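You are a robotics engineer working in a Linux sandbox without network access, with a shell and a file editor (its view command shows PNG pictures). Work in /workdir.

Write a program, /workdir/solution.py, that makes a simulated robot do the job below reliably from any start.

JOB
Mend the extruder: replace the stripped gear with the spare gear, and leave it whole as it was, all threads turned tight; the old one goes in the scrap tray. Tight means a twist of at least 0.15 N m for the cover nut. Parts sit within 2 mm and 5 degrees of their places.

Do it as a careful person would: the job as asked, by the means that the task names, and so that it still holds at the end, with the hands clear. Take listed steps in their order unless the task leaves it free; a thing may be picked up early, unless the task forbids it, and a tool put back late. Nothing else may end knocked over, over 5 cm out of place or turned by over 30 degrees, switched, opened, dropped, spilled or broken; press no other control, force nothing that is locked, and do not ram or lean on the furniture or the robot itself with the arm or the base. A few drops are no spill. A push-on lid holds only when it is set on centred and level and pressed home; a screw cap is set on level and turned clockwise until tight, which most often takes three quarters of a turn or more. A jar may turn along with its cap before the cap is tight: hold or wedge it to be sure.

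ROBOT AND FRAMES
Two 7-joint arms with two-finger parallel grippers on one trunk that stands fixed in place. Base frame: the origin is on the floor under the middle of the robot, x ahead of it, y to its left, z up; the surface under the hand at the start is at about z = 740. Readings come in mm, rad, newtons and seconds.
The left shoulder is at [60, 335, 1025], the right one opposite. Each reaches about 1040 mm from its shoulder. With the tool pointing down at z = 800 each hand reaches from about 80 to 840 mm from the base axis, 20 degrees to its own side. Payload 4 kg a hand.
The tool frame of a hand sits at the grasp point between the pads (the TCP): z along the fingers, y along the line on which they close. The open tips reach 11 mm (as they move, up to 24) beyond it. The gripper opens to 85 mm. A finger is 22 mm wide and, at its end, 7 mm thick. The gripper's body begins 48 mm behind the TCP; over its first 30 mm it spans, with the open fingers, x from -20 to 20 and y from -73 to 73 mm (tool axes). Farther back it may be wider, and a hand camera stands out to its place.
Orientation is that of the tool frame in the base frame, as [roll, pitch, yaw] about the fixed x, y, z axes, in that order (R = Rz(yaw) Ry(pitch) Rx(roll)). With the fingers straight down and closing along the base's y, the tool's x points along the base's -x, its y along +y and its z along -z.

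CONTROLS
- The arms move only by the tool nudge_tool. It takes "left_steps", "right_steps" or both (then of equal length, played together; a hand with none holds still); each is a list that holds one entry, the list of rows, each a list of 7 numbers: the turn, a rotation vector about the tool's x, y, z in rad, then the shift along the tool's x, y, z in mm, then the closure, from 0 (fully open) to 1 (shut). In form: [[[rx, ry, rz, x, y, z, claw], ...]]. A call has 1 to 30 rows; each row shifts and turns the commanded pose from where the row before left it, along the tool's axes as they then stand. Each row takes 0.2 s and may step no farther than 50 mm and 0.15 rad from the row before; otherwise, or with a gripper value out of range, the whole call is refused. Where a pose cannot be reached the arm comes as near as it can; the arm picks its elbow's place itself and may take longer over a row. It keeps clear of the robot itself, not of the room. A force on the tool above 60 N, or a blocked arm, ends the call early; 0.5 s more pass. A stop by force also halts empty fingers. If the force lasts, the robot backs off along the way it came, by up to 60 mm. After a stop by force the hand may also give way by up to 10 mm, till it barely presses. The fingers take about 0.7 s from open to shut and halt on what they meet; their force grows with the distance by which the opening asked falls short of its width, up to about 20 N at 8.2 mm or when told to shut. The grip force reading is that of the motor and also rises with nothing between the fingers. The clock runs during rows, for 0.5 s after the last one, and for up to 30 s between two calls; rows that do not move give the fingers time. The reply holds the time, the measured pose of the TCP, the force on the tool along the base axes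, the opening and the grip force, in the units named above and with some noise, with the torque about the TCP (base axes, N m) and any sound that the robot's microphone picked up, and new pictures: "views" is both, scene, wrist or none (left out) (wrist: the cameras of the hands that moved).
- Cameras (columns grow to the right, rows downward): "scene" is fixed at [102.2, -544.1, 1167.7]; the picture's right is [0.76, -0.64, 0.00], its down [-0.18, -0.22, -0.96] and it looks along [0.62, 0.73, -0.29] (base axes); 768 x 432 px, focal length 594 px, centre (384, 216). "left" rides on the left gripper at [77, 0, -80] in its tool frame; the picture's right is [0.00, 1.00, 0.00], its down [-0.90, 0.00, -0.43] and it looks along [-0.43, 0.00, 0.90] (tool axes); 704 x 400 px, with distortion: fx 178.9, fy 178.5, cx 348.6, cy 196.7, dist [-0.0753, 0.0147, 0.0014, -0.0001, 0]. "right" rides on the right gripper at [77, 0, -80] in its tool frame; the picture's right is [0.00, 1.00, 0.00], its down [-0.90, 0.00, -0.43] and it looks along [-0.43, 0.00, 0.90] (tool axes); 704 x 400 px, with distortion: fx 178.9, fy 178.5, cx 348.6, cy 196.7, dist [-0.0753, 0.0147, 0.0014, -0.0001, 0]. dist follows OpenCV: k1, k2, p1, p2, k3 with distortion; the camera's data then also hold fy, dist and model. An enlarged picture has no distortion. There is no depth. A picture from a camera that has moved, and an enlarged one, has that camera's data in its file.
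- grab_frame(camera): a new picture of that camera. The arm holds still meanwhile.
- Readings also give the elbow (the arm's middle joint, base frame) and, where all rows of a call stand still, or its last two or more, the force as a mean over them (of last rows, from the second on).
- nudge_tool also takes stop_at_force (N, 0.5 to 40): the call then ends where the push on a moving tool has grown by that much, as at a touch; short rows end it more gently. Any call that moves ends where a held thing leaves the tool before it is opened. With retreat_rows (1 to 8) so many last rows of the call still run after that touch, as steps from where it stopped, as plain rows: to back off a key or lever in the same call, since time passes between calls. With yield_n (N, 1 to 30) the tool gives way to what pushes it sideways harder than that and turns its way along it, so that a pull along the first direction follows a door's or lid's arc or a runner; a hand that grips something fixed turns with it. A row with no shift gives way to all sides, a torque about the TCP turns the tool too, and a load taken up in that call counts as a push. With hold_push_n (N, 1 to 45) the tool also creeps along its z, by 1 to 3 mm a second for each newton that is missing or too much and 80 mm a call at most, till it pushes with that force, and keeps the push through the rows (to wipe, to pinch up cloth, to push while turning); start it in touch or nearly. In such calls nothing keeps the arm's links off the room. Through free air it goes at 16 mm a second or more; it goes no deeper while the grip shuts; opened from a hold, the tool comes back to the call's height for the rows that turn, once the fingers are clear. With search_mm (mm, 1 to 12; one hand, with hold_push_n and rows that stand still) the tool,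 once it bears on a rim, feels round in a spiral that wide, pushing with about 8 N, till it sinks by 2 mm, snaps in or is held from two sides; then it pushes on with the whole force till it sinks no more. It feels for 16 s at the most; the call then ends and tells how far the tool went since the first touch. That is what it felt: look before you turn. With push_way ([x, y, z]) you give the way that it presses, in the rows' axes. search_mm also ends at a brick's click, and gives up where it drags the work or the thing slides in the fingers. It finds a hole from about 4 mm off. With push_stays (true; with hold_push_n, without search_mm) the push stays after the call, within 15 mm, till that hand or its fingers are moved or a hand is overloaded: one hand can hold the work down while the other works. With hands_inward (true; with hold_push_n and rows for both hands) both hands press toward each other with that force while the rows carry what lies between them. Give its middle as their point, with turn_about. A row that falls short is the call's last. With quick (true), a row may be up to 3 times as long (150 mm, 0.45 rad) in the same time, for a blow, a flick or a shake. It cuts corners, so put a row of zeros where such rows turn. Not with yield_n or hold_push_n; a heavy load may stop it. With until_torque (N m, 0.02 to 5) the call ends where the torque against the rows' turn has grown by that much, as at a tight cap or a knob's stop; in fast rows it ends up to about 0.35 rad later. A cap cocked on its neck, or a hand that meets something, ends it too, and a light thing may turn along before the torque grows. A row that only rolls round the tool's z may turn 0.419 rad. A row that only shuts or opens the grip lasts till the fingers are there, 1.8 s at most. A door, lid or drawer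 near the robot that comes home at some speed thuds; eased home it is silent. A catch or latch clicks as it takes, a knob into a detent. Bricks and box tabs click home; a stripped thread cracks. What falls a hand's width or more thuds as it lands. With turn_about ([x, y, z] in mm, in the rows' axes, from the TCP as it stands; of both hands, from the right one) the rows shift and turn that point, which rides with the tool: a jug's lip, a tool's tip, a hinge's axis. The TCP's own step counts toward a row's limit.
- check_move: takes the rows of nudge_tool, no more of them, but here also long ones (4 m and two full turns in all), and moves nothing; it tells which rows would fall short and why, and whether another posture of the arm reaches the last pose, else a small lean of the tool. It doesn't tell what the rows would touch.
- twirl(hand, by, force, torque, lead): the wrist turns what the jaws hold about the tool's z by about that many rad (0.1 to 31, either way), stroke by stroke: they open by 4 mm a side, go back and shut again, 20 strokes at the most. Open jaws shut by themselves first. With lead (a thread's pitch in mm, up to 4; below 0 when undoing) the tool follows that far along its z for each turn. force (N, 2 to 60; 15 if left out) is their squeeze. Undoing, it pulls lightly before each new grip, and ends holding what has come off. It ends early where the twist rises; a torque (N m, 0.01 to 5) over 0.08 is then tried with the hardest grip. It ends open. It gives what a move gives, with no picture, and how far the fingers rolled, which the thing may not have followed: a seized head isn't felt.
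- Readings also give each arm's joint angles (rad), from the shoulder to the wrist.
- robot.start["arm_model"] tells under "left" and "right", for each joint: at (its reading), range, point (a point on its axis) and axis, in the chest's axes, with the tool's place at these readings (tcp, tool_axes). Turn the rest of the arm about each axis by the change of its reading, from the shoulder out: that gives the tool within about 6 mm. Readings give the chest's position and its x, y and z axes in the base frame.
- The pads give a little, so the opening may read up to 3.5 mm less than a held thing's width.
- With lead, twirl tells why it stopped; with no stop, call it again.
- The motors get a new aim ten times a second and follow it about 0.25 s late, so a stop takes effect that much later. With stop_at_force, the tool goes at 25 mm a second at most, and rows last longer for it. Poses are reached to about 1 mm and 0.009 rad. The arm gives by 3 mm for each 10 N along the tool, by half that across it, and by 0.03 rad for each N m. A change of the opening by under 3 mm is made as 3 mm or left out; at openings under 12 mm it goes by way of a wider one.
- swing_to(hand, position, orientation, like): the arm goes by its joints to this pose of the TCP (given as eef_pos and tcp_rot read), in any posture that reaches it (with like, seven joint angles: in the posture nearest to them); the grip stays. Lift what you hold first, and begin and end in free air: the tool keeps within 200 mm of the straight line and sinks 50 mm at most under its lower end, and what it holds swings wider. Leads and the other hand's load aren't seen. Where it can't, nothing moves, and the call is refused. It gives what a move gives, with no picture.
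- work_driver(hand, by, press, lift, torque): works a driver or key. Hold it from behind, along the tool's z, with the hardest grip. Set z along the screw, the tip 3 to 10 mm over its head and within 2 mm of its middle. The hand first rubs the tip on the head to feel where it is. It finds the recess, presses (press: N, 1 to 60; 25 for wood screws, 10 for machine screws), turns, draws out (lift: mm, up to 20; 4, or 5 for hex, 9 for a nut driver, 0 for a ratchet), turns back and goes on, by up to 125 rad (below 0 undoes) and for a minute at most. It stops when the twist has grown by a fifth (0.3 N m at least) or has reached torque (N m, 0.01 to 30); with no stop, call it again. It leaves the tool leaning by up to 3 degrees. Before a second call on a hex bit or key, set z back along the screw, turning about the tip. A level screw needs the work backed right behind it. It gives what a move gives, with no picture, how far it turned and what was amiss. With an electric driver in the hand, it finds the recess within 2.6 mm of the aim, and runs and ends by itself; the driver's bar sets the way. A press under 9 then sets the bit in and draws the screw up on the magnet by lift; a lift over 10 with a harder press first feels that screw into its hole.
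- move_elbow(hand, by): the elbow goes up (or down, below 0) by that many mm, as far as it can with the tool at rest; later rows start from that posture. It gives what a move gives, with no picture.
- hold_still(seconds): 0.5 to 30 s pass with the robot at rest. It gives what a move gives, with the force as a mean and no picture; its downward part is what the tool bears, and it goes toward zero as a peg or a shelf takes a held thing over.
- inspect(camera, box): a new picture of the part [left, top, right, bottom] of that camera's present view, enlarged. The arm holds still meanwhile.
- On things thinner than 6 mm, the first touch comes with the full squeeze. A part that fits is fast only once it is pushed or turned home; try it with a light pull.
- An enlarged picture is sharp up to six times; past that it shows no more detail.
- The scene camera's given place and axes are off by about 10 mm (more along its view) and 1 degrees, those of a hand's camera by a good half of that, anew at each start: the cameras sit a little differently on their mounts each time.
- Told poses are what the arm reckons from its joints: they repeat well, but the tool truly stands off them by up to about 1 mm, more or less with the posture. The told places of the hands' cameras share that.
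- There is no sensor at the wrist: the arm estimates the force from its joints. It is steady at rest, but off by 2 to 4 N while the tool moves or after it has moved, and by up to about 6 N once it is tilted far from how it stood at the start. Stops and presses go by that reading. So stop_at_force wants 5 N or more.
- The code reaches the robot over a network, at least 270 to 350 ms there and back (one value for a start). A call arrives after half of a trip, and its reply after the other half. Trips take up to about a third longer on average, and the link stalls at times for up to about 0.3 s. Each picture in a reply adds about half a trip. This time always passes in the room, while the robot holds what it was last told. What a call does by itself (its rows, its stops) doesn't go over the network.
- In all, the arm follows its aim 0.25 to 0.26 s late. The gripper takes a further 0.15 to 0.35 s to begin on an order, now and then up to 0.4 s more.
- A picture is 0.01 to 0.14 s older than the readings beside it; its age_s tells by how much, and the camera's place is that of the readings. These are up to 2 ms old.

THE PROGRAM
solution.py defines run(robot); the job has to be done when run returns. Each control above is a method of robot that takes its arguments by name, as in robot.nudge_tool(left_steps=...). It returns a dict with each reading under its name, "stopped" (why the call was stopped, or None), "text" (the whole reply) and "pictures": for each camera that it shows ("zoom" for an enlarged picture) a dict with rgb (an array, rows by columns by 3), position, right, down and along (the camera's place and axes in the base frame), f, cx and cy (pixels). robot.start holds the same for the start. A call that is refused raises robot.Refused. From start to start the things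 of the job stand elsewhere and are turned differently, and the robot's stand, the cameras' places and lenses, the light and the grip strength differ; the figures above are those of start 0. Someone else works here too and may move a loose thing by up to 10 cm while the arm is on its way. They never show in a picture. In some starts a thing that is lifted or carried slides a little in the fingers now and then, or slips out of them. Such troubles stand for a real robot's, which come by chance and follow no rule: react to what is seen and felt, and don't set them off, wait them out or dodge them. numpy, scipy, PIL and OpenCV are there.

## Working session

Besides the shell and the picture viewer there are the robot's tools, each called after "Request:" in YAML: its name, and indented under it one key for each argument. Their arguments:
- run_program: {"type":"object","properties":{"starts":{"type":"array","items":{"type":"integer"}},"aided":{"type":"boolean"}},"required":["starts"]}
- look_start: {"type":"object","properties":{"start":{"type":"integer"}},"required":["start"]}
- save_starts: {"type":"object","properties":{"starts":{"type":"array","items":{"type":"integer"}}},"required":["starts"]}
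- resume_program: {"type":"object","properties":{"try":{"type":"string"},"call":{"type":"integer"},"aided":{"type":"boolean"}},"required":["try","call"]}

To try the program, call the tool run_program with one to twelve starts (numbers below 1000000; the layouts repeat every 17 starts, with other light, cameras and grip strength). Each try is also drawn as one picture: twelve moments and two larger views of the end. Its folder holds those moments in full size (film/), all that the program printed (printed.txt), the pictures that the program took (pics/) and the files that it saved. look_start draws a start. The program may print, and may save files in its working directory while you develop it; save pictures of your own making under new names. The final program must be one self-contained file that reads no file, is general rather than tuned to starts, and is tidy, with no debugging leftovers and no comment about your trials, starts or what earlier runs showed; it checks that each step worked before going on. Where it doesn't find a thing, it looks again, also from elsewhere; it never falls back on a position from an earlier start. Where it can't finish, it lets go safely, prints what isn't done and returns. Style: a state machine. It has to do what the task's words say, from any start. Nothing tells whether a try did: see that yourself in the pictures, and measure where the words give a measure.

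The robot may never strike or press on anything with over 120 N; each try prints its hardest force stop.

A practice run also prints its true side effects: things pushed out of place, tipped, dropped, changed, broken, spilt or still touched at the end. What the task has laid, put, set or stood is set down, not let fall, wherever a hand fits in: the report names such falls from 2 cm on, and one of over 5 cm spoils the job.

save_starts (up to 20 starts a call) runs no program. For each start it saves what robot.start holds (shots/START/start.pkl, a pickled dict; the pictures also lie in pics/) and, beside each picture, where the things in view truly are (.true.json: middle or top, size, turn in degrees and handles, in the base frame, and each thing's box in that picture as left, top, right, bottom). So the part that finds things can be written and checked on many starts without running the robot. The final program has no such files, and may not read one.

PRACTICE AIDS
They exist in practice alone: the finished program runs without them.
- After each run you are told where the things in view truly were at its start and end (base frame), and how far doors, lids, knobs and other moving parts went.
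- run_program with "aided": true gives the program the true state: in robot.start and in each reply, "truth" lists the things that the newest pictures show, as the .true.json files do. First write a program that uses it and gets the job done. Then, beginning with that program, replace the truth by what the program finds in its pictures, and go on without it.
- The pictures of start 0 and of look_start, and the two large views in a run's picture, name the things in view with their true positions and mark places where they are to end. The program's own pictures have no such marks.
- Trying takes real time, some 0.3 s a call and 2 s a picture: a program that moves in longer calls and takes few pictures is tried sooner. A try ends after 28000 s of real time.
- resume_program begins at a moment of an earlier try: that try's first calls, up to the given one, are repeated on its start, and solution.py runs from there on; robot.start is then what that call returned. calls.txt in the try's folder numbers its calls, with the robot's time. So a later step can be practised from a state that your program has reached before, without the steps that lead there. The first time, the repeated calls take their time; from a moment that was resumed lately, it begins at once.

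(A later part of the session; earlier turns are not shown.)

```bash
        if self.cover.seated:
            self.park(self.take(self.cover))
        return 'scrap_gear'

    def scrap_gear(self):
        """Takes the stripped gear out and stands it in the tray."""
        if self.in_tray(self.old):
            self.old.done = True
            return 'fit_gear'
        standing = frame(Z * (Tray.floor + self.old.stand))
        arm = self.reach_for(self.old, self.tray.pose @ standing)
        if self.old.seated:
            self.spare.home = self.old.home @ spin(yaw_of(self.old.pose) - yaw_of(self.site))
        self.grasp(arm, self.old)
        self.lift(arm, self.old)
        for _ in range(3):
            goal = self.hover(arm, self.tray.pose @ standing, 42)
            pose = self.measure(arm, self.tray, self.tray.pose, 15)
            if pose is not None:
                self.tray.pose, goal = pose, frame((pose @ standing)[:3, 3], goal[:3, :3])
                arm.move(raised(goal @ inv(self.old.held), 14), step=20)
                self.set_down(arm, goal)
                if self.measure(arm, self.old, upright(goal, goal[2, 3]), 6, depth=3) is None:
                    self.old.lost = True
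                    raise Setback('the stripped gear does not stand in the tray')
                return 'scrap_gear'
            self.search(self.tray)
        raise Setback('the tray could not be measured')

    def fit_gear(self):
        self.put_home(self.spare, 9)
        self.spare.done = True
        return 'fit_cover'

    def fit_cover(self):
        self.put_home(self.cover, 22)
        self.cover.done = True
        return 'screw_on'

    def put_home(self, part, depth):
        if not part.seated:
            self.insert(self.take(part, raised(self.site @ part.home, part.thread)), depth)

    def screw_on(self):
        """Puts the next nut on its stud and turns it tight."""
        nut = next((nut for nut in self.nuts if not nut.done), None)
        if nut is None:
            return 'withdraw'
        self.put_home(nut, 8)
        arm, tool = self.choose_grip(nut, tilts=(0.0,))
        if arm is not self.active or gap(arm.pose, tool) > 10 or arm.reading('width') < 30:
            self.use(arm)
            self.rise(arm)
            arm.open(nut.opening)
            self.travel(arm, raised(tool, 30))
        self.run_down(arm, nut)
        self.tighten(arm, nut)
        nut.done = True
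        self.rise(arm)
        return 'screw_on'

    def see_nut(self, arm, nut):
        """How far a nut on its stud stands over its seat, and where its ribs are."""
        home = arm.site @ nut.home
        view = arm.look(home[:3, 3] + Z * 3, 36)
        fit = fit_part([view], nut, raised(home, 3), spans(1.5, 1.5, 6))
        if fit.quality < 0.45:
            nut.lost = True
            raise Setback('the nut is not on its stud')
        height = fit.pose[2, 3] - home[2, 3]
        nut.pose = raised(home, np.clip(height, 0, THREAD))
        return height, rib_phase(view, fit.pose)

    def surround(self, arm, nut):
        """Centres the open hand on a nut on its stud."""
        for _ in range(2):
            arm.move(pointing_down(nut.pose[:3, 3] + Z * (nut.grip_z + PAD_DEPTH), yaw_of(arm.pose)), step=8)

    def run_down(self, arm, nut):
        """Turns a nut through the length of its thread; one that jams on the way is taken off again."""
        height = self.see_nut(arm, nut)[0]
        to_go = 2 * pi * np.clip(height + 2, 0, THREAD) / PITCH
        for _ in range(6):
            if to_go > 0.5:
                self.surround(arm, nut)
                to_go -= arm.twirl(min(to_go, 31), lead=PITCH, force=20, torque=0.2)[0]
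                height = self.see_nut(arm, nut)[0]
        if height > 2.8:
            self.surround(arm, nut)
            self.twirl_off(arm, nut)
            raise Setback('the nut does not run down its thread')

    def tighten(self, arm, nut):
        """Strokes with the hardest grip, until the pads have twice slipped and left the ribs where they were."""
        start, stroke = 2.4 + 0.9 * arm.side, 3.5 * RIB
        firm, ribs, slips = False, 0.0, 0
        for _ in range(20):
            arm.wind_to(start)
            self.surround(arm, nut)
            before, (height, ribs) = ribs, self.see_nut(arm, nut)
            slips = slips + 1 if firm and abs(wrapped(ribs - before)) < 1.2 else 0
            if slips >= 2 and height < 2:
                return
            arm.shut()
            arm.roll(stroke, pace=0.25)
            firm = arm.reading('gripper_force') > FIRM and abs(arm.reading('width') - nut.width) < 2
            arm.open(32)
        raise Setback('the nut does not get tight')

    def withdraw(self):
        self.stand_by(self.active)
        return 'done'

    def run(self, state='survey'):
        setbacks = Counter()
        while state != 'done' and setbacks[state] < TRIES:
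            try:
                state, self.whim = getattr(self, state)(), 0.7 * setbacks[self.interrupted] * (state == 'recover')
            except Setback as setback:
                print(f'{state}: {setback}')
                setbacks[state] += 1
                self.let_go()
                if state != 'recover':
                    self.interrupted, state = state, 'recover'
        jobs = {'scrap the stripped gear': [self.old], 'fit the spare gear': [self.spare],
                'refit the cover': [self.cover], 'tighten the nuts': self.nuts}
        left = [job for job, parts in jobs.items() if not all(part.done for part in parts)]
        print('Not done: ' + ', '.join(left) if left else 'The extruder is mended.')


def run(robot):
    Job(robot).run()
E
cp main.py main_v2.py; python3 p5.py && sed -i 's/^from itertools import combinations, product/from itertools import combinations, islice, permutations, product/; s/^from functools import lru_cache/from contextlib import suppress\nfrom functools import lru_cache/' main.py && python3 -c "import main" && sed -n 195,275p main.py
```

```text
STUDS = (-45, 45)
SEAT = -10
EXTRUDER_BOXES = np.array([
    [(-82, -14, 0), (82, 14, 6)],         # feet
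    [(-60, -43, 0), (60, 43, 3)],         # base
    [(-57, -33, 0), (57, 33, 57)],        # body and plate
    [(-72, -28, 0), (-57, -12, 56)],      # filament coupling
    [(-12, -38, 0), (41, -27, 82)],       # idler lever
    [(11, -9, 0), (29, 9, 69)],           # pinion
    *([(x - r, -r, 0), (x + r, r, top)] for x in STUDS for r, top in ((7.5, 80), (2.5, 102)))], float)


class Part:
    """A thing of the job: how it looks, how it is held, and where it is."""
    period = pi / 6      # a turn about its axis that changes nothing
    symmetry = 0.0       # a turn that leaves its footprint the same; 0 if that is round
    ways = (0.0,)        # turns of the grip about its axis that differ
    tilts = (0.0,)       # of the hand about the line on which it closes
    fit_yaw = 0.0        # how far a fit has to search in yaw
    sway = 0.15          # how far it may swing between the pads
    drift = 0.5          # how far it may shift before the pads have closed
    steep = 0.25         # the lean from which on it counts as fallen over
    thread = 0.0         # how far over its home it may be and yet be seated

    def __init__(self, name, home=None):
        self.name = name
        self.home = home      # in the extruder's frame
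        self.pose = None      # in the base frame, as last seen
        self.held = None      # in the tool's frame
        self.lost = True      # it has to be looked for
        self.seated = False   # it is at home
        self.done = False

    def grip(self, way, tilt):
        """The pose of the part in the tool's frame when it is held well."""
        height = self.grip_z + 6 * abs(np.sin(tilt))
        return inv(pointing_down(Z * height, way, tilt) @ frame(-Z * PAD_DEPTH))

    def bottom(self, pose):
        """The height of its lowest point at a pose."""
        return apply(pose, self.body)[:, 2].min()

    @property
    def radius(self):
        return norm(self.footprint[:, :2], axis=1).max()

    @property
    def fallen(self):
        return self.pose is not None and self.pose[2, 2] < np.cos(self.steep)


class Nut(Part):
    """Its frame lies in the middle of the knurled head."""
    tint = (0.5, 0.5, -1.0)
    footprint = circle(11, 0, 24)
    boxes = np.array([[(-11, -11, -9.5), (11, 11, 4.6)]])
    stand, thread = 9.5, THREAD
    tilts = (0.0, -0.2, -0.35, 0.2, 0.35)
    width, opening, grip_z = 22, 38, -1.5
    sway = 0.02
    drum = np.vstack([circle(11.17, z, 48) for z in (4.55, -4.55)])
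    body = np.vstack([drum, circle(7, -9.5, 24)])
    waist = 0.0

    @classmethod
    def outline(cls, eye):
        rows = [silhouette(cls.body, eye, 1.3)]
        if eye[2] > 0.2 * norm(eye):
            rows.append(edge(circle(3, 4.5, 16), -1, closed=True))
        elif eye[2] < -0.2 * norm(eye):
            rows += [edge(circle(7, -9.5, 24), 0, closed=True), edge(circle(3, -9.5, 12), 0, closed=True)]
        return np.vstack(rows)

    @staticmethod
    def likeness(red, green, blue, bare):
        return (np.minimum(0.9 * red, green) - blue) / (red + 0.1) * 2 - 0.2


class Gear(Part):
    footprint = circle(23, 0, 36)
    boxes = np.array([[(-24, -24, -10), (24, 24, -1)], [(-7, -7, -19), (7, 7, 19)]])
```

```bash
cd /workdir/dev; wc -l main.py dbg.py; sed -n 1,420p main.py
```

```text
 1451 main.py
  111 dbg.py
 1562 total
"""Mend the extruder: swap the stripped gear for the spare and close it up again.

Lengths are in mm and angles in rad; a pose is a 4 x 4 matrix.  Parts are found by
their colour in wide views and then measured by fitting their outlines to enlarged
pictures of the hand cameras, which are first calibrated on the hands' own fingers.
"""
from collections import Counter
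from contextlib import suppress
from functools import lru_cache
from itertools import combinations, islice, permutations, product

import cv2
import numpy as np
from numpy import pi
from numpy.linalg import inv, norm
from scipy.ndimage import median_filter
from scipy.spatial.transform import Rotation

X, Y, Z = np.eye(3)

TABLE_Z = 740.0       # first guess; the extruder's measured height replaces it
HEADROOM = 120        # what is this high over the table clears the extruder
REACH = 724           # from the shoulder to the wrist
WRIST = 309           # from the wrist to the tool's centre
PAD_DEPTH = 18        # from the tool's centre to the part of the pads that grips
TILTS = (-0.55, 0.85)     # how far the hand can tilt near the table
PITCH = 0.8           # of the studs' thread
THREAD = 4.8          # how far a nut runs down until it sits
RIB = pi / 6          # from one rib of a nut to the next
FIRM = 17             # N; pads that squeeze a nut this hard slip only above 0.15 N m
TRIES = 6             # setbacks that one state may meet


class Setback(Exception):
    """A step did not work out; the state that it belongs to may be tried again."""


# ------------------------------------------------------------------ poses

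def frame(position=(0, 0, 0), turn=(0, 0, 0)):
    """The pose at a position, turned by a rotation vector or matrix."""
    turn = np.asarray(turn, float)
    pose = np.eye(4)
    pose[:3, :3] = turn if turn.ndim == 2 else Rotation.from_rotvec(turn).as_matrix()
    pose[:3, 3] = position
    return pose


def apply(pose, points):
    return np.asarray(points, float) @ pose[:3, :3].T + pose[:3, 3]


def spin(angle):
    return frame(turn=Z * angle)


def aligned(axis, position=(0, 0, 0)):
    """A pose whose z lies along an axis."""
    return frame(position, Rotation.align_vectors([axis / norm(axis)], [Z])[0].as_matrix())


def raised(pose, height):
    return frame(Z * height) @ pose


def wrapped(angle):
    return (angle + pi) % (2 * pi) - pi


def yaw_of(pose):
    return np.arctan2(-pose[0, 1], pose[1, 1])


def lean_of(pose):
    return np.arccos(min(1.0, abs(pose[2, 2])))


def upright(pose, z):
    return frame([*pose[:2, 3], z], Z * yaw_of(pose))


def gap(first, second):
    """The level distance between two poses."""
    return norm(first[:2, 3] - second[:2, 3])


def pointing_down(position, yaw=0.0, tilt=0.0):
    """A tool pose; at yaw 0 the camera is on the robot's side and a tilt below 0 lowers it."""
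    return frame(position, Z * yaw) @ np.diag([-1.0, 1, -1, 1]) @ frame(turn=Y * tilt)


def spans(x=0, y=0, z=0, roll=0, pitch=0, yaw=0):
    """How far a pose may be off along and about its own axes, as one twist for each way."""
    twists = np.diag([x, y, z, roll, pitch, yaw]).astype(float)
    return twists[twists.any(axis=1)]


def turned(twists, pose):
    """Twists as they read in the frame in which their own has a pose."""
    return twists @ np.kron(np.eye(2), pose[:3, :3].T)


def twisted(pose, twists, points):
    """Where a body's points lie after each of many twists of its pose."""
    turns = pose[:3, :3] @ Rotation.from_rotvec(twists[:, 3:]).as_matrix()
    return points @ turns.transpose(0, 2, 1) + apply(pose, twists[:, :3])[:, None]


# ------------------------------------------------------------------ shapes
# An outline has one row for each edge point: its place, the edge's direction, and
# 1 or -1 if the tint is stronger or weaker on its left, or 0 if either may be so.
# A box is a pair of opposite corners.

def edge(corners, sign, spacing=np.inf, closed=False):
    corners = np.asarray(corners, float)
    rows = []
    for start, end in zip(corners if closed else corners[:-1], np.roll(corners, -1, 0)):
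        length = norm(end - start)
        count = max(1, int(length / spacing))
        rows += [[*(start + (end - start) * (i + 0.5) / count), *((end - start) / length), sign]
                 for i in range(count)]
    return np.array(rows)


def circle(radius, z, count, x=0.0):
    angles = np.arange(count) * 2 * pi / count
    return np.column_stack([x + radius * np.cos(angles), radius * np.sin(angles), np.full(count, z)])


def oblong(length, width, z):
    return np.array([[1, 1, 1], [-1, 1, 1], [-1, -1, 1], [1, -1, 1]]) * [length / 2, width / 2, z]


def silhouette(points, eye, spacing):
    """The outline of a convex body."""
    ahead = (points.mean(0) - eye) / norm(points.mean(0) - eye)
    rays = (points - eye) @ aligned(ahead)[:3, :3]
    hull = cv2.convexHull(np.float32(1000 * rays[:, :2] / rays[:, 2:]), None, True, False)
    return edge(points[hull.ravel()], 1, spacing, closed=True)


def fingertip(width):
    """How far the fingers reach beyond the tool's centre at an opening."""
    return np.sqrt(57.15 ** 2 - (width / 2 - 5.8) ** 2) - 33.55


def pad_outline(width):
    tip, y = fingertip(width), width / 2
    base = tip - 37.5
    lines = [((11, y + 1.6, base + 1), (11, y + 1.6, tip - 6), -1, 1.5),
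             ((11, y + 6.6, base + 1), (11, y + 6.6, tip - 15), 1, 1.5),
             ((11, y + 2.1, base), (11, y + 6.1, base), 1, 0.7),
             ((10.1, y + 0.5, tip - 2.05), (10.1, y + 6.1, tip - 2.05), 0, 0.7),
             ((5, y, tip), (-5, y, tip), -1, 1.5),
             ((-11, y, tip - 6), (-11, y, base + 8), -1, 1.5)]
    return np.vstack([edge(np.array([start, end]) * [1, side, 1], sign * side, spacing)
                      for start, end, sign, spacing in lines for side in (1, -1)])


def hand_boxes(width):
    """Pads, fingers, links and palm in the tool's frame."""
    tip, y = fingertip(width), width / 2
    half = np.array([*([(-x, y + 0.5, tip - 38), (x, y + 6.6, tip + 5 - x)] for x in (5, 8, 11)),
                     [(-7, y + 6.6, tip - 45), (7, y + 14, tip - 7)],
                     [(-21, y - 2, tip - 65), (21, y + 12, tip - 47)],
                     [(-14, y + 6, -78), (14, min(y + 38, 73), tip - 41)],
                     [(-21, 0, -78), (21, y + 12, -48)]])
    return np.sort(np.vstack([half, half * [1, -1, 1]]), axis=1)


@lru_cache(None)
def hand_cloud(width):
    """Points all over the hand, its wrist and its camera."""
    boxes = [*hand_boxes(width), [(-58, -45, -130), (45, 45, -78)], [(45, -24, -130), (108, 24, -70)]]
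    axes = [[np.linspace(low, high, 2 + int((high - low) / 9)) for low, high in zip(*box)] for box in boxes]
    wrist = [circle(60, z, 16) for z in range(-370, -130, 30)]
    return np.vstack([*wrist, *(np.stack(np.meshgrid(*box), -1).reshape(-1, 3) for box in axes)])


def level_tilt(held):
    """The tilt of the hand at which the part that it holds stands upright."""
    return np.arctan2(held[0, 2], -held[2, 2])


def screened(eye, points, pose, boxes):
    """Which points lie behind one of the boxes at a pose, as seen from the eye."""
    eye, points = apply(inv(pose), eye), apply(inv(pose), points)
    hits = (np.asarray(boxes, float)[:, :, None] - eye) / (points - eye + 1e-9)
    enter, leave = hits.min(1).max(-1), hits.max(1).min(-1)
    return ((enter < leave) & (enter > 0) & (enter < 1)).any(0)


# The extruder's frame lies on the table under the cover, with x along the row of
# studs and the gear's seat on its negative side.
STUDS = (-45, 45)
SEAT = -10
EXTRUDER_BOXES = np.array([
    [(-82, -14, 0), (82, 14, 6)],         # feet
    [(-60, -43, 0), (60, 43, 3)],         # base
    [(-57, -33, 0), (57, 33, 57)],        # body and plate
    [(-72, -28, 0), (-57, -12, 56)],      # filament coupling
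    [(-12, -38, 0), (41, -27, 82)],       # idler lever
    [(11, -9, 0), (29, 9, 69)],           # pinion
    *([(x - r, -r, 0), (x + r, r, top)] for x in STUDS for r, top in ((7.5, 80), (2.5, 102)))], float)


class Part:
    """A thing of the job: how it looks, how it is held, and where it is."""
    period = pi / 6      # a turn about its axis that changes nothing
    symmetry = 0.0       # a turn that leaves its footprint the same; 0 if that is round
    ways = (0.0,)        # turns of the grip about its axis that differ
    tilts = (0.0,)       # of the hand about the line on which it closes
    fit_yaw = 0.0        # how far a fit has to search in yaw
    sway = 0.15          # how far it may swing between the pads
    drift = 0.5          # how far it may shift before the pads have closed
    steep = 0.25         # the lean from which on it counts as fallen over
    thread = 0.0         # how far over its home it may be and yet be seated

    def __init__(self, name, home=None):
        self.name = name
        self.home = home      # in the extruder's frame
        self.pose = None      # in the base frame, as last seen
        self.held = None      # in the tool's frame
        self.lost = True      # it has to be looked for
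        self.seated = False   # it is at home
        self.done = False

    def grip(self, way, tilt):
        """The pose of the part in the tool's frame when it is held well."""
        height = self.grip_z + 6 * abs(np.sin(tilt))
        return inv(pointing_down(Z * height, way, tilt) @ frame(-Z * PAD_DEPTH))

    def bottom(self, pose):
        """The height of its lowest point at a pose."""
        return apply(pose, self.body)[:, 2].min()

    @property
    def radius(self):
        return norm(self.footprint[:, :2], axis=1).max()

    @property
    def fallen(self):
        return self.pose is not None and self.pose[2, 2] < np.cos(self.steep)


class Nut(Part):
    """Its frame lies in the middle of the knurled head."""
    tint = (0.5, 0.5, -1.0)
    footprint = circle(11, 0, 24)
    boxes = np.array([[(-11, -11, -9.5), (11, 11, 4.6)]])
    stand, thread = 9.5, THREAD
    tilts = (0.0, -0.2, -0.35, 0.2, 0.35)
    width, opening, grip_z = 22, 38, -1.5
    sway = 0.02
    drum = np.vstack([circle(11.17, z, 48) for z in (4.55, -4.55)])
    body = np.vstack([drum, circle(7, -9.5, 24)])
    waist = 0.0

    @classmethod
    def outline(cls, eye):
        rows = [silhouette(cls.body, eye, 1.3)]
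        if eye[2] > 0.2 * norm(eye):
            rows.append(edge(circle(3, 4.5, 16), -1, closed=True))
        elif eye[2] < -0.2 * norm(eye):
            rows += [edge(circle(7, -9.5, 24), 0, closed=True), edge(circle(3, -9.5, 12), 0, closed=True)]
        return np.vstack(rows)

    @staticmethod
    def likeness(red, green, blue, bare):
        return (np.minimum(0.9 * red, green) - blue) / (red + 0.1) * 2 - 0.2


class Gear(Part):
    footprint = circle(23, 0, 36)
    boxes = np.array([[(-24, -24, -10), (24, 24, -1)], [(-7, -7, -19), (7, 7, 19)]])
    stand = 19
    period, fit_yaw = pi / 15, pi / 28
    tilts = (0.0, -0.12, -0.24, -0.36, -0.5, 0.12, 0.24, 0.36, 0.5)
    grip_z, drift, steep = 5.5, 4, 0.55
    drum = np.vstack([circle(22.7, z, 36) for z in (-1.25, -10)])
    body = np.vstack([drum, circle(2.5, 19, 6), circle(3, -19, 6)])
    waist = -5.6

    @property
    def width(self):
        """It is held by its hub, or by its rim if it has fallen over."""
        return 46.5 if self.fallen else 14

    @property
    def opening(self):
        return 66 if self.fallen else 28

    @staticmethod
    @lru_cache(None)
    def face(upper):
        flanks = np.array([[(21.1, -1.6, 0), (23.65, -0.6, 0)], [(23.65, 0.6, 0), (21.1, 1.6, 0)]])
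        flanks[..., 2] = -1.25 if upper else -10
        rows = [edge(apply(spin(k * pi / 15), flank), 1 if upper else -1, 0.8) for k in range(30) for flank in flanks]
        rings = ((6.9, 11.6, 40), (2.25, 20, 16)) if upper else ((3.2, -19.5, 32),)
        return np.vstack([*rows, *(edge(circle(*ring), 0, closed=True) for ring in rings)])

    def outline(self, eye):
        return self.face(eye[2] > self.waist)


class SpareGear(Gear):
    tint = (0.5, 0.4, 0.1)

    @staticmethod
    def likeness(red, green, blue, bare):
        return np.minimum(5 * (green - 0.98), 2 - abs(red / (blue + 0.01) - 1.17) / 0.06)


class OldGear(Gear):
    tint = (1.0, -0.2, -0.6)

    @staticmethod
    def likeness(red, green, blue, bare):
        shares = np.array([green, blue]) / (red + 0.01)
        return 1.5 - np.hypot((shares[0] - 0.68) / 0.12, (shares[1] - 0.42) / 0.2)


class Cover(Part):
    tint = (0.4, 0.4, 0.2)
    footprint = oblong(112, 32, 0)
    boxes = np.array([[(-56, -16, -5), (56, 16, 5)]])
    body = np.vstack([oblong(112, 32, z) for z in (5, -5)])
    stand = 5
    period, symmetry, fit_yaw = 2 * pi, pi, 0.15
    ways = (0.0, pi)
    tilts = (0.0, -0.2, 0.2)
    width, opening, grip_z = 32, 41, 1.5

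    @staticmethod
    def outline(eye):
        top, bottom = oblong(112, 32, 5), oblong(112, 32, -5)
        rows = [edge(top, 0, 3, closed=True), edge(circle(6.5, 5, 48, SEAT), 1, closed=True),
                edge(circle(3.5, 5, 32, SEAT), -1, closed=True),
                *(edge(circle(3, 5, 28, x), -1, closed=True) for x in STUDS)]
        for start, end in zip(bottom, np.roll(bottom, -1, 0)):
            if np.cross(end - start, Z) @ (eye - start) > 0.15 * norm(end - start) * norm(eye - start):
                rows.append(edge([start, end], 0, 3))
        return np.vstack(rows)

    @staticmethod
    def likeness(red, green, blue, bare):
        return (1 - bare) * (abs(red - blue) < 0.35 * green) * (abs(green - 1.05) < 0.5)


class Tray(Part):
    """Its frame lies in the middle of the rim."""
    tint = (1.0, -0.5, -0.5)
    footprint = oblong(100, 100, 0)
    boxes = np.array([[(-50, -50, -18), (50, 50, -14)],
                      *([(x, -50, -18), (x + 5, 50, 0)] for x in (-50, 45)),
                      *([(-50, y, -18), (50, y + 5, 0)] for y in (-50, 45))])
    stand = 18
    symmetry, fit_yaw = pi / 2, 0.15
    floor = -14

    @staticmethod
    def outline(eye):
        rim, foot = oblong(100, 100, -1), oblong(98, 98, -16)
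        sides = []
        for k in range(4):
            near = np.cross(rim[(k + 1) % 4] - rim[k], Z) @ (eye - rim[k]) > 0.07 * 100 * eye[2]
            start, end = (foot if near else rim)[[k, (k + 1) % 4]]
            sides.append(edge([0.85 * start + 0.15 * end, 0.15 * start + 0.85 * end], 1, 2))
        return np.vstack(sides)

    @staticmethod
    def likeness(red, green, blue, bare):
        return (red - 1.8 * np.maximum(green, blue)) / (red + 0.1) * 4


class NutPair(Part):
    """Both nuts on their studs: the mark by which the extruder is found."""
    tint = Nut.tint
    footprint = oblong(112, 22, 0)
    fit_yaw = 0.15

    @staticmethod
    def outline(eye):
        return np.vstack([silhouette(Nut.drum + X * x, eye, 1.3) for x in STUDS])


# ------------------------------------------------------------------ pictures

def sample(image, pixels):
    pixels = pixels.astype(np.float32)
    return cv2.remap(image, pixels[..., 0], pixels[..., 1], cv2.INTER_LINEAR)


class View:
    """An enlarged picture of a hand camera, with the hand as it stood."""

    def __init__(self, picture, tool, mount, width):
        self.rgb = np.asarray(picture['rgb'], np.float32)
        self.focal = picture['f']
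        self.centre = np.array([picture['cx'], picture['cy']])
        self.tool, self.camera, self.width = tool, tool @ mount, width
        self.screens = [(tool, hand_boxes(width))]
        self._slopes = {}

    def pixels(self, points):
        local = apply(inv(self.camera), points)
        return local[..., :2] / np.maximum(local[..., 2:], 1) * self.focal + self.centre

    def shows(self, points):
        pixels = self.pixels(points)
        seen = ((pixels > 3) & (pixels < np.array(self.rgb.shape[1::-1]) - 4)).all(-1)
        for pose, boxes in self.screens:
            seen[seen] = ~screened(self.camera[:3, 3], points[seen], pose, boxes)
        return seen

    def contrast(self, tint, blur, pixels, normals, signs):
        """The step of a tint across edges, in units of what grain and shading may cause."""
        if (tint, blur) not in self._slopes:
            image = cv2.GaussianBlur(self.rgb @ np.float32(tint), (0, 0), blur)
            slopes = np.dstack([cv2.Sobel(image, -1, 1, 0), cv2.Sobel(image, -1, 0, 1)]) * (blur + 0.6) / 3.2
```

```bash
cd /workdir/dev; sed -n 420,900p main.py
```

```text
            slopes = np.dstack([cv2.Sobel(image, -1, 1, 0), cv2.Sobel(image, -1, 0, 1)]) * (blur + 0.6) / 3.2
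            noise = 2 * np.median(norm(slopes, axis=2)) + 0.04 * np.median(self.rgb)
            self._slopes[tint, blur] = slopes / noise
        steps = (sample(self._slopes[tint, blur], pixels) * normals).sum(-1)
        return np.where(signs == 0, abs(steps), steps * signs)

    def bare_table(self, points):
        """Which of these points on the table lie in its largest stretch without an edge."""
        image = np.log(cv2.GaussianBlur(self.rgb, (0, 0), 1.3) + 10)
        slopes = np.hypot(cv2.Sobel(image, -1, 1, 0), cv2.Sobel(image, -1, 0, 1)).mean(-1) / 8
        calm = np.uint8(slopes < max(0.008, 3.5 * np.percentile(slopes, 35)))
        labels = cv2.connectedComponents(cv2.erode(calm, np.ones((3, 3))), connectivity=4)[1]
        pixels = self.pixels(points).astype(np.float32)
        labels = cv2.remap(np.float32(labels), pixels[..., 0], pixels[..., 1], cv2.INTER_NEAREST).astype(int)
        labels *= self.shows(points)
        return labels == 1 + np.bincount(labels.ravel(), minlength=2)[1:].argmax()


class Fit:
    """Fits an outline to pictures: a random search within the leeway, then least squares."""

    def __init__(self, views, outline, tint, guess, leeway, search=1):
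        self.views, self.outline, self.tint, self.guess, self.leeway = views, outline, tint, guess, leeway
        self.amounts = np.zeros(len(leeway))
        self.quality = self.score = 0.0
        if search:
            self._search(search)
        for reach in (4, 3, 2.5, 2, 2, 2):
            self._refine(reach)

    @property
    def pose(self):
        twist = self.amounts @ self.leeway
        return self.guess @ frame(twist[:3], twist[3:])

    def _edges(self):
        """For each view the edge points that it shows, with their pixels, rates and normals."""
        pose = self.pose
        nudged = np.vstack([self.amounts, self.amounts + 0.01 * np.eye(len(self.amounts))])
        for view in self.views:
            whole = self.outline(apply(inv(pose), view.camera[:3, 3]), view)
            rows = whole[view.shows(apply(pose, whole[:, :3]))]
            if len(rows) > 0.25 * len(whole):
                pixels = view.pixels(twisted(self.guess, nudged @ self.leeway, rows[:, :3]))
                along = view.pixels(apply(pose, rows[:, :3] + 0.1 * rows[:, 3:6])) - pixels[0]
                normals = along[:, ::-1] * [1, -1] / (norm(along, axis=1, keepdims=True) + 1e-9)
                yield view, rows, pixels[0], 100 * (pixels[1:] - pixels[0]), normals

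    def _search(self, coarseness):
        random = np.random.default_rng(0)
        tries = random.uniform(-1, 1, (4000, len(self.amounts)))
        for blur in np.array([4, 2.5, 1.5]) * coarseness:
            scores, pace = np.zeros(len(tries)), np.full(len(self.amounts), 1e-6)
            for view, rows, _, rates, normals in self._edges():
                some = slice(None, None, 1 + len(rows) // 250)
                pixels = view.pixels(twisted(self.guess, tries @ self.leeway, rows[some, :3]))
                steps = view.contrast(self.tint, blur, pixels, normals[some], rows[some, 6])
                scores += (steps / (1 + abs(steps))).mean(1)
                pace = np.maximum(pace, norm(rates, axis=2).mean(1))
            best = tries[np.argsort(-scores)[:25]]
            self.amounts, self.score = best[0], scores.max() / len(self.views)
            tries = np.repeat(best, 60, 0)
            tries = (tries + random.normal(size=tries.shape) * np.minimum(blur / pace, 0.4)).clip(-1.1, 1.1)
            tries[::60] = best

    def _refine(self, reach):
        offsets = np.arange(-reach - 0.5, reach + 0.6, 0.5)
        found = []
        for view, rows, pixels, rates, normals in self._edges():
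            steps = view.contrast(self.tint, 1, pixels + offsets[:, None, None] * normals, normals, rows[:, 6])
            top = steps.argmax(0)
            inner = top.clip(1, len(offsets) - 2)
            before, peak, after = (steps[inner + k, np.arange(len(top))] for k in (-1, 0, 1))
            misses = offsets[inner] + 0.25 * (top == inner) * (before - after) / (before - 2 * peak + after - 1e-6)
            weights = (top == inner) * peak.clip(0) ** 2 / (1 + peak ** 2)
            found.append(np.column_stack([misses, weights, (rates * normals).sum(-1).T]))
        if not found:
            self.quality = 0.0
            return
        found = np.vstack(found)
        misses, weights, rates = found[:, 0], found[:, 1], found[:, 2:]
        step = np.zeros(len(self.amounts))
        for _ in range(4):
            pull = rates.T * weights / (1 + (2.5 * (misses - rates @ step) / reach) ** 2)
            step = np.linalg.solve(pull @ rates + 4 * np.eye(len(step)), pull @ misses - 4 * self.amounts)
        self.amounts = self.amounts + step
        self.quality = float(np.mean((weights > 0.3) / (1 + ((misses - rates @ step) / 1.5) ** 2)))


def fit_part(views, part, guess, leeway):
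    return Fit(views, lambda eye, view: part.outline(eye), part.tint, guess, leeway)


def fit_freely(view, part, guess, across, along, tilt):
    """Fits a part with a leeway across and along the line of sight, and in its tilt."""
    sight = aligned(guess[:3, 3] - view.camera[:3, 3])
    leeway = [turned(spans(across, across, along), inv(guess) @ sight), spans(0, 0, 0, tilt, tilt, part.fit_yaw)]
    return fit_part([view], part, guess, np.vstack(leeway))


def fit_anyhow(view, part, point, depth):
    """The likeliest ways in which a nut or gear may lie near the line of sight to a point."""
    sight = aligned(view.camera[:3, 3] - point, point)
    drums, fits = [], []
    for slant, count in ((0, 1), (0.45, 5), (0.9, 9), (1.35, 11)):
        for heading in np.arange(count) * 2 * pi / count:
            guess = sight @ spin(heading) @ frame(turn=Y * slant) @ frame(-Z * part.waist)
            leeway = np.vstack([turned(spans(11, 11, depth), inv(guess) @ sight), spans(roll=0.3, pitch=0.3)])
            drums.append(Fit([view], lambda eye, _: silhouette(part.drum, eye, 3), part.tint, guess, leeway, 2))
    for drum in sorted(drums, key=lambda fit: -fit.score):
        if len(fits) < 6 and all(abs(drum.pose[:3, 2] @ fit.guess[:3, 2]) < 0.97 for fit in fits):
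            for guess in (drum.pose, drum.pose @ frame(2 * Z * part.waist, X * pi)):
                fits.append(fit_freely(view, part, guess, 1.5, 12, 0.15))
    return fits


def rib_phase(view, pose):
    """Where a nut's ribs stand, from the ripple of its far rim; one rib to the next counts as a full turn."""
    eye = apply(inv(pose), view.camera[:3, 3])
    angles = np.arctan2(-eye[1], -eye[0]) + np.linspace(-2.5, 2.5, 100) * RIB
    radii = np.linspace(10, 12.4, 25)
    points = np.dstack([np.outer(radii, np.cos(angles)), np.outer(radii, np.sin(angles)), np.full((25, 100), 4.5)])
    tints = sample(cv2.GaussianBlur(view.rgb @ np.float32(Nut.tint), (0, 0), 0.8), view.pixels(apply(pose, points)))
    drops = (tints[:-1] - tints[1:]).clip(0) ** 3 + 1e-6
    rim = radii[:-1] @ drops / drops.sum(0)
    weights = np.minimum(1, drops.sum(0) / np.percentile(drops.sum(0), 75))
    ripple = (rim - median_filter(rim, 21, mode='reflect')).clip(-0.15, 0.15)
    return np.angle(weights * ripple @ np.exp(2j * pi * angles / RIB))


class Plan:
    """A map of the table in front of the robot."""
    CELL = 2.0
    CORNER = np.array([220.0, -520.0])
    SHAPE = (380, 520)

    def __init__(self):
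        self.bare = np.zeros(self.SHAPE, bool)
        self.backdrop = np.zeros(self.SHAPE)      # how high things may stand

    def points(self, z):
        cells = np.moveaxis(np.indices(self.SHAPE), 0, -1)
        return np.dstack([self.CORNER + self.CELL * cells, np.full(self.SHAPE, z)])

    def at(self, image, points):
        cells = np.rint((points[..., :2] - self.CORNER) / self.CELL).astype(int).clip(0, np.array(self.SHAPE) - 1)
        return image[cells[..., 0], cells[..., 1]]

    def depth(self, mask):
        """How far each cell lies inside a mask."""
        return cv2.distanceTransform(np.uint8(mask), cv2.DIST_L2, 5) * self.CELL

    def chart(self, view, table_z):
        """Enters where a view shows bare table, taking no heed of specks and thin lines."""
        points = self.points(table_z)
        bare = self.depth(self.depth(~view.bare_table(points)) < 5) >= 5
        self.bare = np.where(self.depth(view.shows(points)) > 8, bare, self.bare)

    def find_backdrop(self, front):
        """Wide stretches at the back that are not bare hold things that lean away, like the leaflets."""
        wide = self.depth(self.depth(~self.bare) < 100) < 100
        self.backdrop = 2 * self.depth(wide) * (self.points(0)[..., 0] > front)

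    def spots(self, view, part, table_z, height):
        """Poses at a height over the table at which a view seems to show a part, the likeliest first."""
        points = self.points(table_z + height)
        bare = view.bare_table(points)
        if not bare.any():
            return []
        colours = sample(view.rgb, view.pixels(points))
        colours /= np.median(colours[bare], 0)
        like = part.likeness(*np.moveaxis(colours, -1, 0), bare).clip(0, 1) * view.shows(points)
        size = int(part.radius / self.CELL) + 8
        yaws = np.arange(0, part.symmetry - 0.01, pi / 18) if part.symmetry else [0.0]
        scores = []
        for yaw in yaws:
            shape = np.zeros((2 * size + 1, 2 * size + 1), np.uint8)
            corners = apply(spin(yaw), part.footprint)[:, 1::-1] / self.CELL + size
            cv2.fillPoly(shape, [np.int32(np.rint(corners))], 1)
            distance = self.depth(shape == 0)
            rim = (distance > 4) & (distance < 12)
            scores.append(cv2.filter2D(np.float32(like), -1, shape / shape.sum() - rim / rim.sum()))
        best, poses = np.max(scores, 0) * (self.backdrop < 20), []
        while best.max() > 0.2 and len(poses) < 5:
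            cell = np.unravel_index(best.argmax(), self.SHAPE)
            poses.append(frame(points[cell], Z * yaws[np.argmax(scores, 0)[cell]]))
            best[norm(points - points[cell], axis=2) < 1.5 * part.radius] = 0
        return poses


# ------------------------------------------------------------------ the robot

class Link:
    """The robot's controls and its newest readings."""

    def __init__(self, robot):
        self.robot = robot
        self.readings = robot.start

    def call(self, control, **arguments):
        try:
            reply = getattr(self.robot, control)(**arguments)
        except self.robot.Refused as refusal:
            raise Setback(f'{control} was refused: {refusal}') from refusal
        if 'left_eef_pos' in reply:
            self.readings = reply
        return reply


class Arm:
    """One arm with its hand and camera.  Each move is reckoned from the measured pose."""

    def __init__(self, link, name):
        self.link, self.name = link, name
        self.side = 1 if name == 'left' else -1
        self.shoulder = np.array([60, 335 * self.side, 1025])
        self.claw = 0.0
        self.load = None        # the part in the fingers
        self.site = None        # the extruder's pose as this arm sees it
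        self.lens = link.readings['pictures'][name]
        axes = np.column_stack([self.lens[axis] for axis in ('right', 'down', 'along')])
        self.mount = inv(self.pose) @ frame(self.lens['position'], Rotation.from_matrix(axes).as_matrix())

    def reading(self, name):
        return self.link.readings[f'{self.name}_{name}']

    @property
    def pose(self):
        return frame(self.reading('eef_pos'), Rotation.from_euler('xyz', self.reading('tcp_rot')).as_matrix())

    def stretch(self, tool):
        return norm(apply(tool, -Z * WRIST) - self.shoulder)

    def slant(self, tool):
        """How far the hand leans out from the shoulder, and how far to the side."""
        out = (tool[:3, 3] - self.shoulder) * [1, 1, 0]
        return -tool[:3, 2] @ out / norm(out), abs(tool[:3, 2] @ np.cross(Z, out)) / norm(out)

    def winding(self, tool):
        """The yaw of a pose, counted from the near end of the wrist's range toward the far one."""
        return (self.side * yaw_of(tool) + 0.6) % (2 * pi) - 0.6

    def play(self, rows, **options):
        """Plays rows of turn and shift; tells why they were stopped, if they were."""
        rows = [[*map(float, row), self.claw] for row in rows]
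        for first in range(0, len(rows), 30):
            reply = self.link.call('nudge_tool', **{f'{self.name}_steps': [rows[first:first + 30]]}, **options)
            self.check_load(reply['stopped'])
            if reply['stopped']:
                return reply['stopped']
        return None

    def check_load(self, stopped=None):
        part = self.load
        if part and (self.reading('width') < part.width - 5 or 'left the tool' in (stopped or '')):
            part.pose, part.lost, self.load = self.pose @ part.held, True, None
            raise Setback(f'the {part.name} slipped out of the fingers')

    def rows_to(self, target, step):
        change = inv(self.pose) @ target
        turn = Rotation.from_matrix(change[:3, :3]).as_rotvec()
        count = int(max(1, np.ceil(norm(change[:3, 3]) / step), np.ceil(norm(turn) / 0.14)))
        return [[*(turn / count), *apply(frame(turn=-turn * k / count), change[:3, 3] / count)]
                for k in range(count)]

    def move(self, target, step=35):
        """A straight move through free air."""
        stopped = self.play(self.rows_to(target, step))
        if stopped:
            raise Setback(f'the {self.name} arm was held up: {stopped}')

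    def feel(self, target, force=6):
        """A slow straight move that ends at a touch; tells whether it did."""
        return self.play(self.rows_to(target, 3), stop_at_force=force) is not None

    def roll(self, angle, pace=0.4):
        count = int(np.ceil(abs(angle) / pace))
        if self.play([[0, 0, angle / count, 0, 0, 0]] * count):
            raise Setback(f'the {self.name} wrist was held up')

    def wind_to(self, winding, slack=0.01):
        """Rolls the wrist the way that its last joint allows, unless it is near enough."""
        guess = 2.45 - self.reading('joint angles')[6]
        angle = winding - guess - wrapped(self.winding(self.pose) - guess)
        if abs(angle) > slack:
            if lean_of(self.pose) > 0.5:
                self.move(pointing_down(self.pose[:3, 3], yaw_of(self.pose)))
            self.roll(-self.side * angle)

    def open(self, width):
        self.load = None
        self.claw = float(np.clip((85.2 - width) / 85.5, 0, 1))
        self.play([np.zeros(6)])

    def shut(self):
        self.claw = 1.0
        self.play([np.zeros(6)])

    def twirl(self, angle, **options):
        """Turns a nut; tells how far the fingers rolled and why they stopped."""
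        reply = self.link.call('twirl', hand=self.name, by=float(angle), **options)
        gripping = self.reading('gripper_force') > 4
        self.claw = 1.0 if gripping else float(np.clip((85.2 - self.reading('width')) / 85.5, 0, 1))
        return reply['fingers rolled'], reply['stopped'] or ''

    def look(self, point=None, radius=0):
        """An enlarged picture of a ball round a point, or else a wide one."""
        self.link.call('hold_still', seconds=0.5)
        self.check_load()
        size = np.array(self.lens['rgb'].shape[1::-1])
        middle, half = size * [0.5, 0.34], size * 0.34
        if point is not None:
            local = apply(inv(self.pose @ self.mount), point)
            ray = local[:2] / max(local[2], 1)
            bend = np.polyval([*self.lens['dist'][1::-1], 1], min(ray @ ray, 2))
            half = size / size[1] * np.clip(self.lens['f'] * radius / max(local[2], 1), 34, size[1] / 2 - 1)
            middle = (ray * bend * self.lens['f'] + [self.lens['cx'], self.lens['cy']]).clip(half, size - half)
        box = [int(value) for value in (*(middle - half), *(middle + half))]
        reply = self.link.call('inspect', camera=self.name, box=box)
        return View(reply['pictures']['zoom'], self.pose, self.mount, self.reading('width'))

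    def calibrate(self):
        """Finds where the camera truly sits from pictures of the pads at two openings."""
        views = []
        for width, radius in ((86, 44), (25, 27)):
            self.open(width)
            view = self.look(apply(self.pose, Z * (fingertip(width) - 20)), radius)
            view.camera, view.screens = self.mount, []
            views.append(view)
        ahead = self.mount[:3, 3] / norm(self.mount[:3, 3])
        leeway = np.vstack([[*(30 * ahead), 0, 0, 0], [*(20 * np.cross(ahead, Y)), 0, 0, 0],
                            spans(y=14, roll=0.03, pitch=0.03, yaw=0.03)])

        def fit_pads(guess, search):
            return Fit(views, lambda eye, view: pad_outline(view.width), (1 / 3,) * 3, guess, leeway, search)

        fit = fit_pads(np.eye(4), True)
        for view in views[::-1]:
            fits = {}
            for view.width in view.width + np.linspace(-0.5, 0.5, 11):
                fits[view.width] = fit_pads(fit.pose, False)
            view.width, fit = max(fits.items(), key=lambda item: item[1].quality)
        if fit.quality < 0.7:
            raise Setback(f'the {self.name} camera does not show its fingers clearly')
        self.mount = inv(fit.pose) @ self.mount


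# ------------------------------------------------------------------ the job

class Bench:
    """Knows where things are, and finds, fetches and places them."""

    def __init__(self, robot):
        self.link = Link(robot)
        self.arms = [Arm(self.link, name) for name in ('left', 'right')]
        self.active = None
        self.plan = Plan()
        self.site = None
        self.table_z = TABLE_Z
        self.nuts = [Nut('cover nut', frame((x, 0, 99.5))) for x in STUDS]
        self.cover = Cover('cover', frame((0, 0, 85)))
        self.old = OldGear('stripped gear', frame((SEAT, 0, 68)))
        self.spare = SpareGear('spare gear', self.old.home)
        self.tray = Tray('scrap tray')
        self.parts = [*self.nuts, self.cover, self.old, self.spare, self.tray]
        self.random = np.random.default_rng(1)
        self.whim = 0.0       # how much chance goes into the choice of poses

    # -- getting about

    def aloft(self, tool, part=None, held=None):
        """A pose of the tool, raised until the fingers and their load clear everything."""
        lowest = tool[2, 3] - 24
        if part:
            lowest = min(lowest, part.bottom(tool @ held))
        return raised(tool, max(0, self.table_z + HEADROOM - lowest))

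    def rise(self, arm):
        over = self.aloft(arm.pose, arm.load, arm.load and arm.load.held)
        if over[2, 3] > arm.pose[2, 3] + 3:
            arm.move(over)

    def stand_by(self, arm):
        self.rise(arm)
        rest = pointing_down((390, 300 * arm.side, self.table_z + 280), 0.5 * arm.side)
        arm.wind_to(arm.winding(rest), slack=1.5)
        arm.move(rest, step=45)

    def use(self, arm):
        """Gives the work space to one arm."""
        if self.active not in (None, arm):
            self.stand_by(self.active)
        self.active = arm

    def travel(self, arm, target):
        """Up, across and down to a pose."""
        self.use(arm)
        self.rise(arm)
        arm.wind_to(arm.winding(target), slack=1.5)
        over = self.aloft(target, arm.load, arm.load and arm.load.held)
        arm.move(over)
        if over[2, 3] > target[2, 3] + 1:
            arm.move(target)

    def viewpoint(self, arm, point, height, winding=0.3):
        """A pose of the tool at about a height over a point that is within reach and shows it."""
        toward = (arm.shoulder - point) * [1, 1, 0]
        toward /= norm(toward)
        for back in range(0, 200, 5):
            place = frame(point + Z * height + toward * back, np.cross(Z, toward) * min(0.45, back / 125))
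            tool = place @ pointing_down((0, 0, 0), arm.side * winding)
            if arm.stretch(tool) < REACH - 12:
                break
        return tool

    def nearest_arm(self, point):
        """The arm that is at work if it reaches the point with ease, else the nearer one."""
        tool = self.aloft(pointing_down(point))
        if self.active and self.active.stretch(tool) < REACH - 12:
            return self.active
        return min(self.arms, key=lambda arm: arm.stretch(tool))

    # -- choosing poses

    def room(self, points, part):
        """The least distance from some points to the extruder and to all parts but one."""
        things = [(other.pose, other.boxes) for other in self.parts if other is not part and not other.lost]
        room = np.inf
        for pose, boxes in [(self.site, EXTRUDER_BOXES), *things]:
            local = apply(inv(pose), points)[:, None]
            outside = np.maximum(np.maximum(boxes[:, 0] - local, local - boxes[:, 1]), 0)
            room = min(room, norm(outside, axis=2).min(initial=np.inf))
        return room

    def crowding(self, tool, part, pose):
        """The cost of what stands near the opened hand when it is round a part; infinite for a collision."""
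        points = apply(tool, hand_cloud(part.opening))
        heights = points[:, 2] - self.table_z
        room = self.room(points[heights < HEADROOM], part)
        if room < 0.3 or (heights < self.plan.at(self.plan.backdrop, points) + 0.3).any():
            return np.inf
        low = points[(heights < 38) & (norm(points[:, :2] - pose[:2, 3], axis=1) > part.radius + 35)]
        return 0.25 * max(0, 9 - room) + 6 * (not self.plan.at(self.plan.bare, low).all())

    def easiest(self, arm, part, options):
        """Of options, each a cost, a pose of the tool and one of the part, the cheapest within reach."""
        reachable = []
        for cost, tool, pose in options:
            stretch = max(arm.stretch(tool), arm.stretch(self.aloft(tool, part, inv(tool) @ pose)) - 8)
            out, aside = arm.slant(tool)
            least = max(0.1, 1.5 * aside - 0.3)
            if stretch < REACH and out < 0.45 and least < arm.winding(tool) < 5.1 - least:
                cost += abs(arm.winding(tool) - 0.6) / 2 + max(0, stretch - 690) / 40
                reachable.append((cost + self.whim * self.random.random(), tool, pose))
        best = (np.inf, None)
        for cost, tool, pose in sorted(reachable, key=lambda option: option[0]):
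            if cost < best[0]:
                best = min(best, (cost + self.crowding(tool, part, pose), tool), key=lambda option: option[0])
        return best

    def best_tool(self, arm, part, pose, held):
        """The cost and the pose of the best way for an arm to have a part at a pose."""
        tools = [pose @ spin(angle) @ inv(held) for angle in np.arange(0, 2 * pi - 0.01, part.period)]
        return self.easiest(arm, part, [(4 * lean_of(tool), tool, tool @ held) for tool in tools])

    def fallen_grips(self, part):
        """Grips across a fallen nut or gear; the nearer to upright they can turn it, the less they cost."""
        axis, middle = part.pose[:3, 2], apply(part.pose, Z * part.waist)
        middle[2] = max(middle[2] + 5.5, max(self.table_z, part.bottom(part.pose)) + 13.5)
        for turn, tilt in product(np.arange(24) * pi / 12, np.linspace(*TILTS, 8)):
            tool = pointing_down(middle, np.arctan2(axis[1], axis[0]) + turn, tilt)
            tool = tool @ frame(-Z * (fingertip(part.width) - 11))
            skew, level = abs(tool[:3, 1] @ axis), level_tilt(inv(tool) @ part.pose)
            if skew < 0.35:
                yield 8 * abs(level - np.clip(level, *TILTS)) + tilt ** 2 + level ** 2 + 6 * skew, tool, part.pose

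    def choose_grip(self, part, goal=None, tilts=None):
        """The arm and the pose with which a part is best taken, and if possible put at a goal."""
        options = []
        for arm in self.arms:
            if part.fallen:
```

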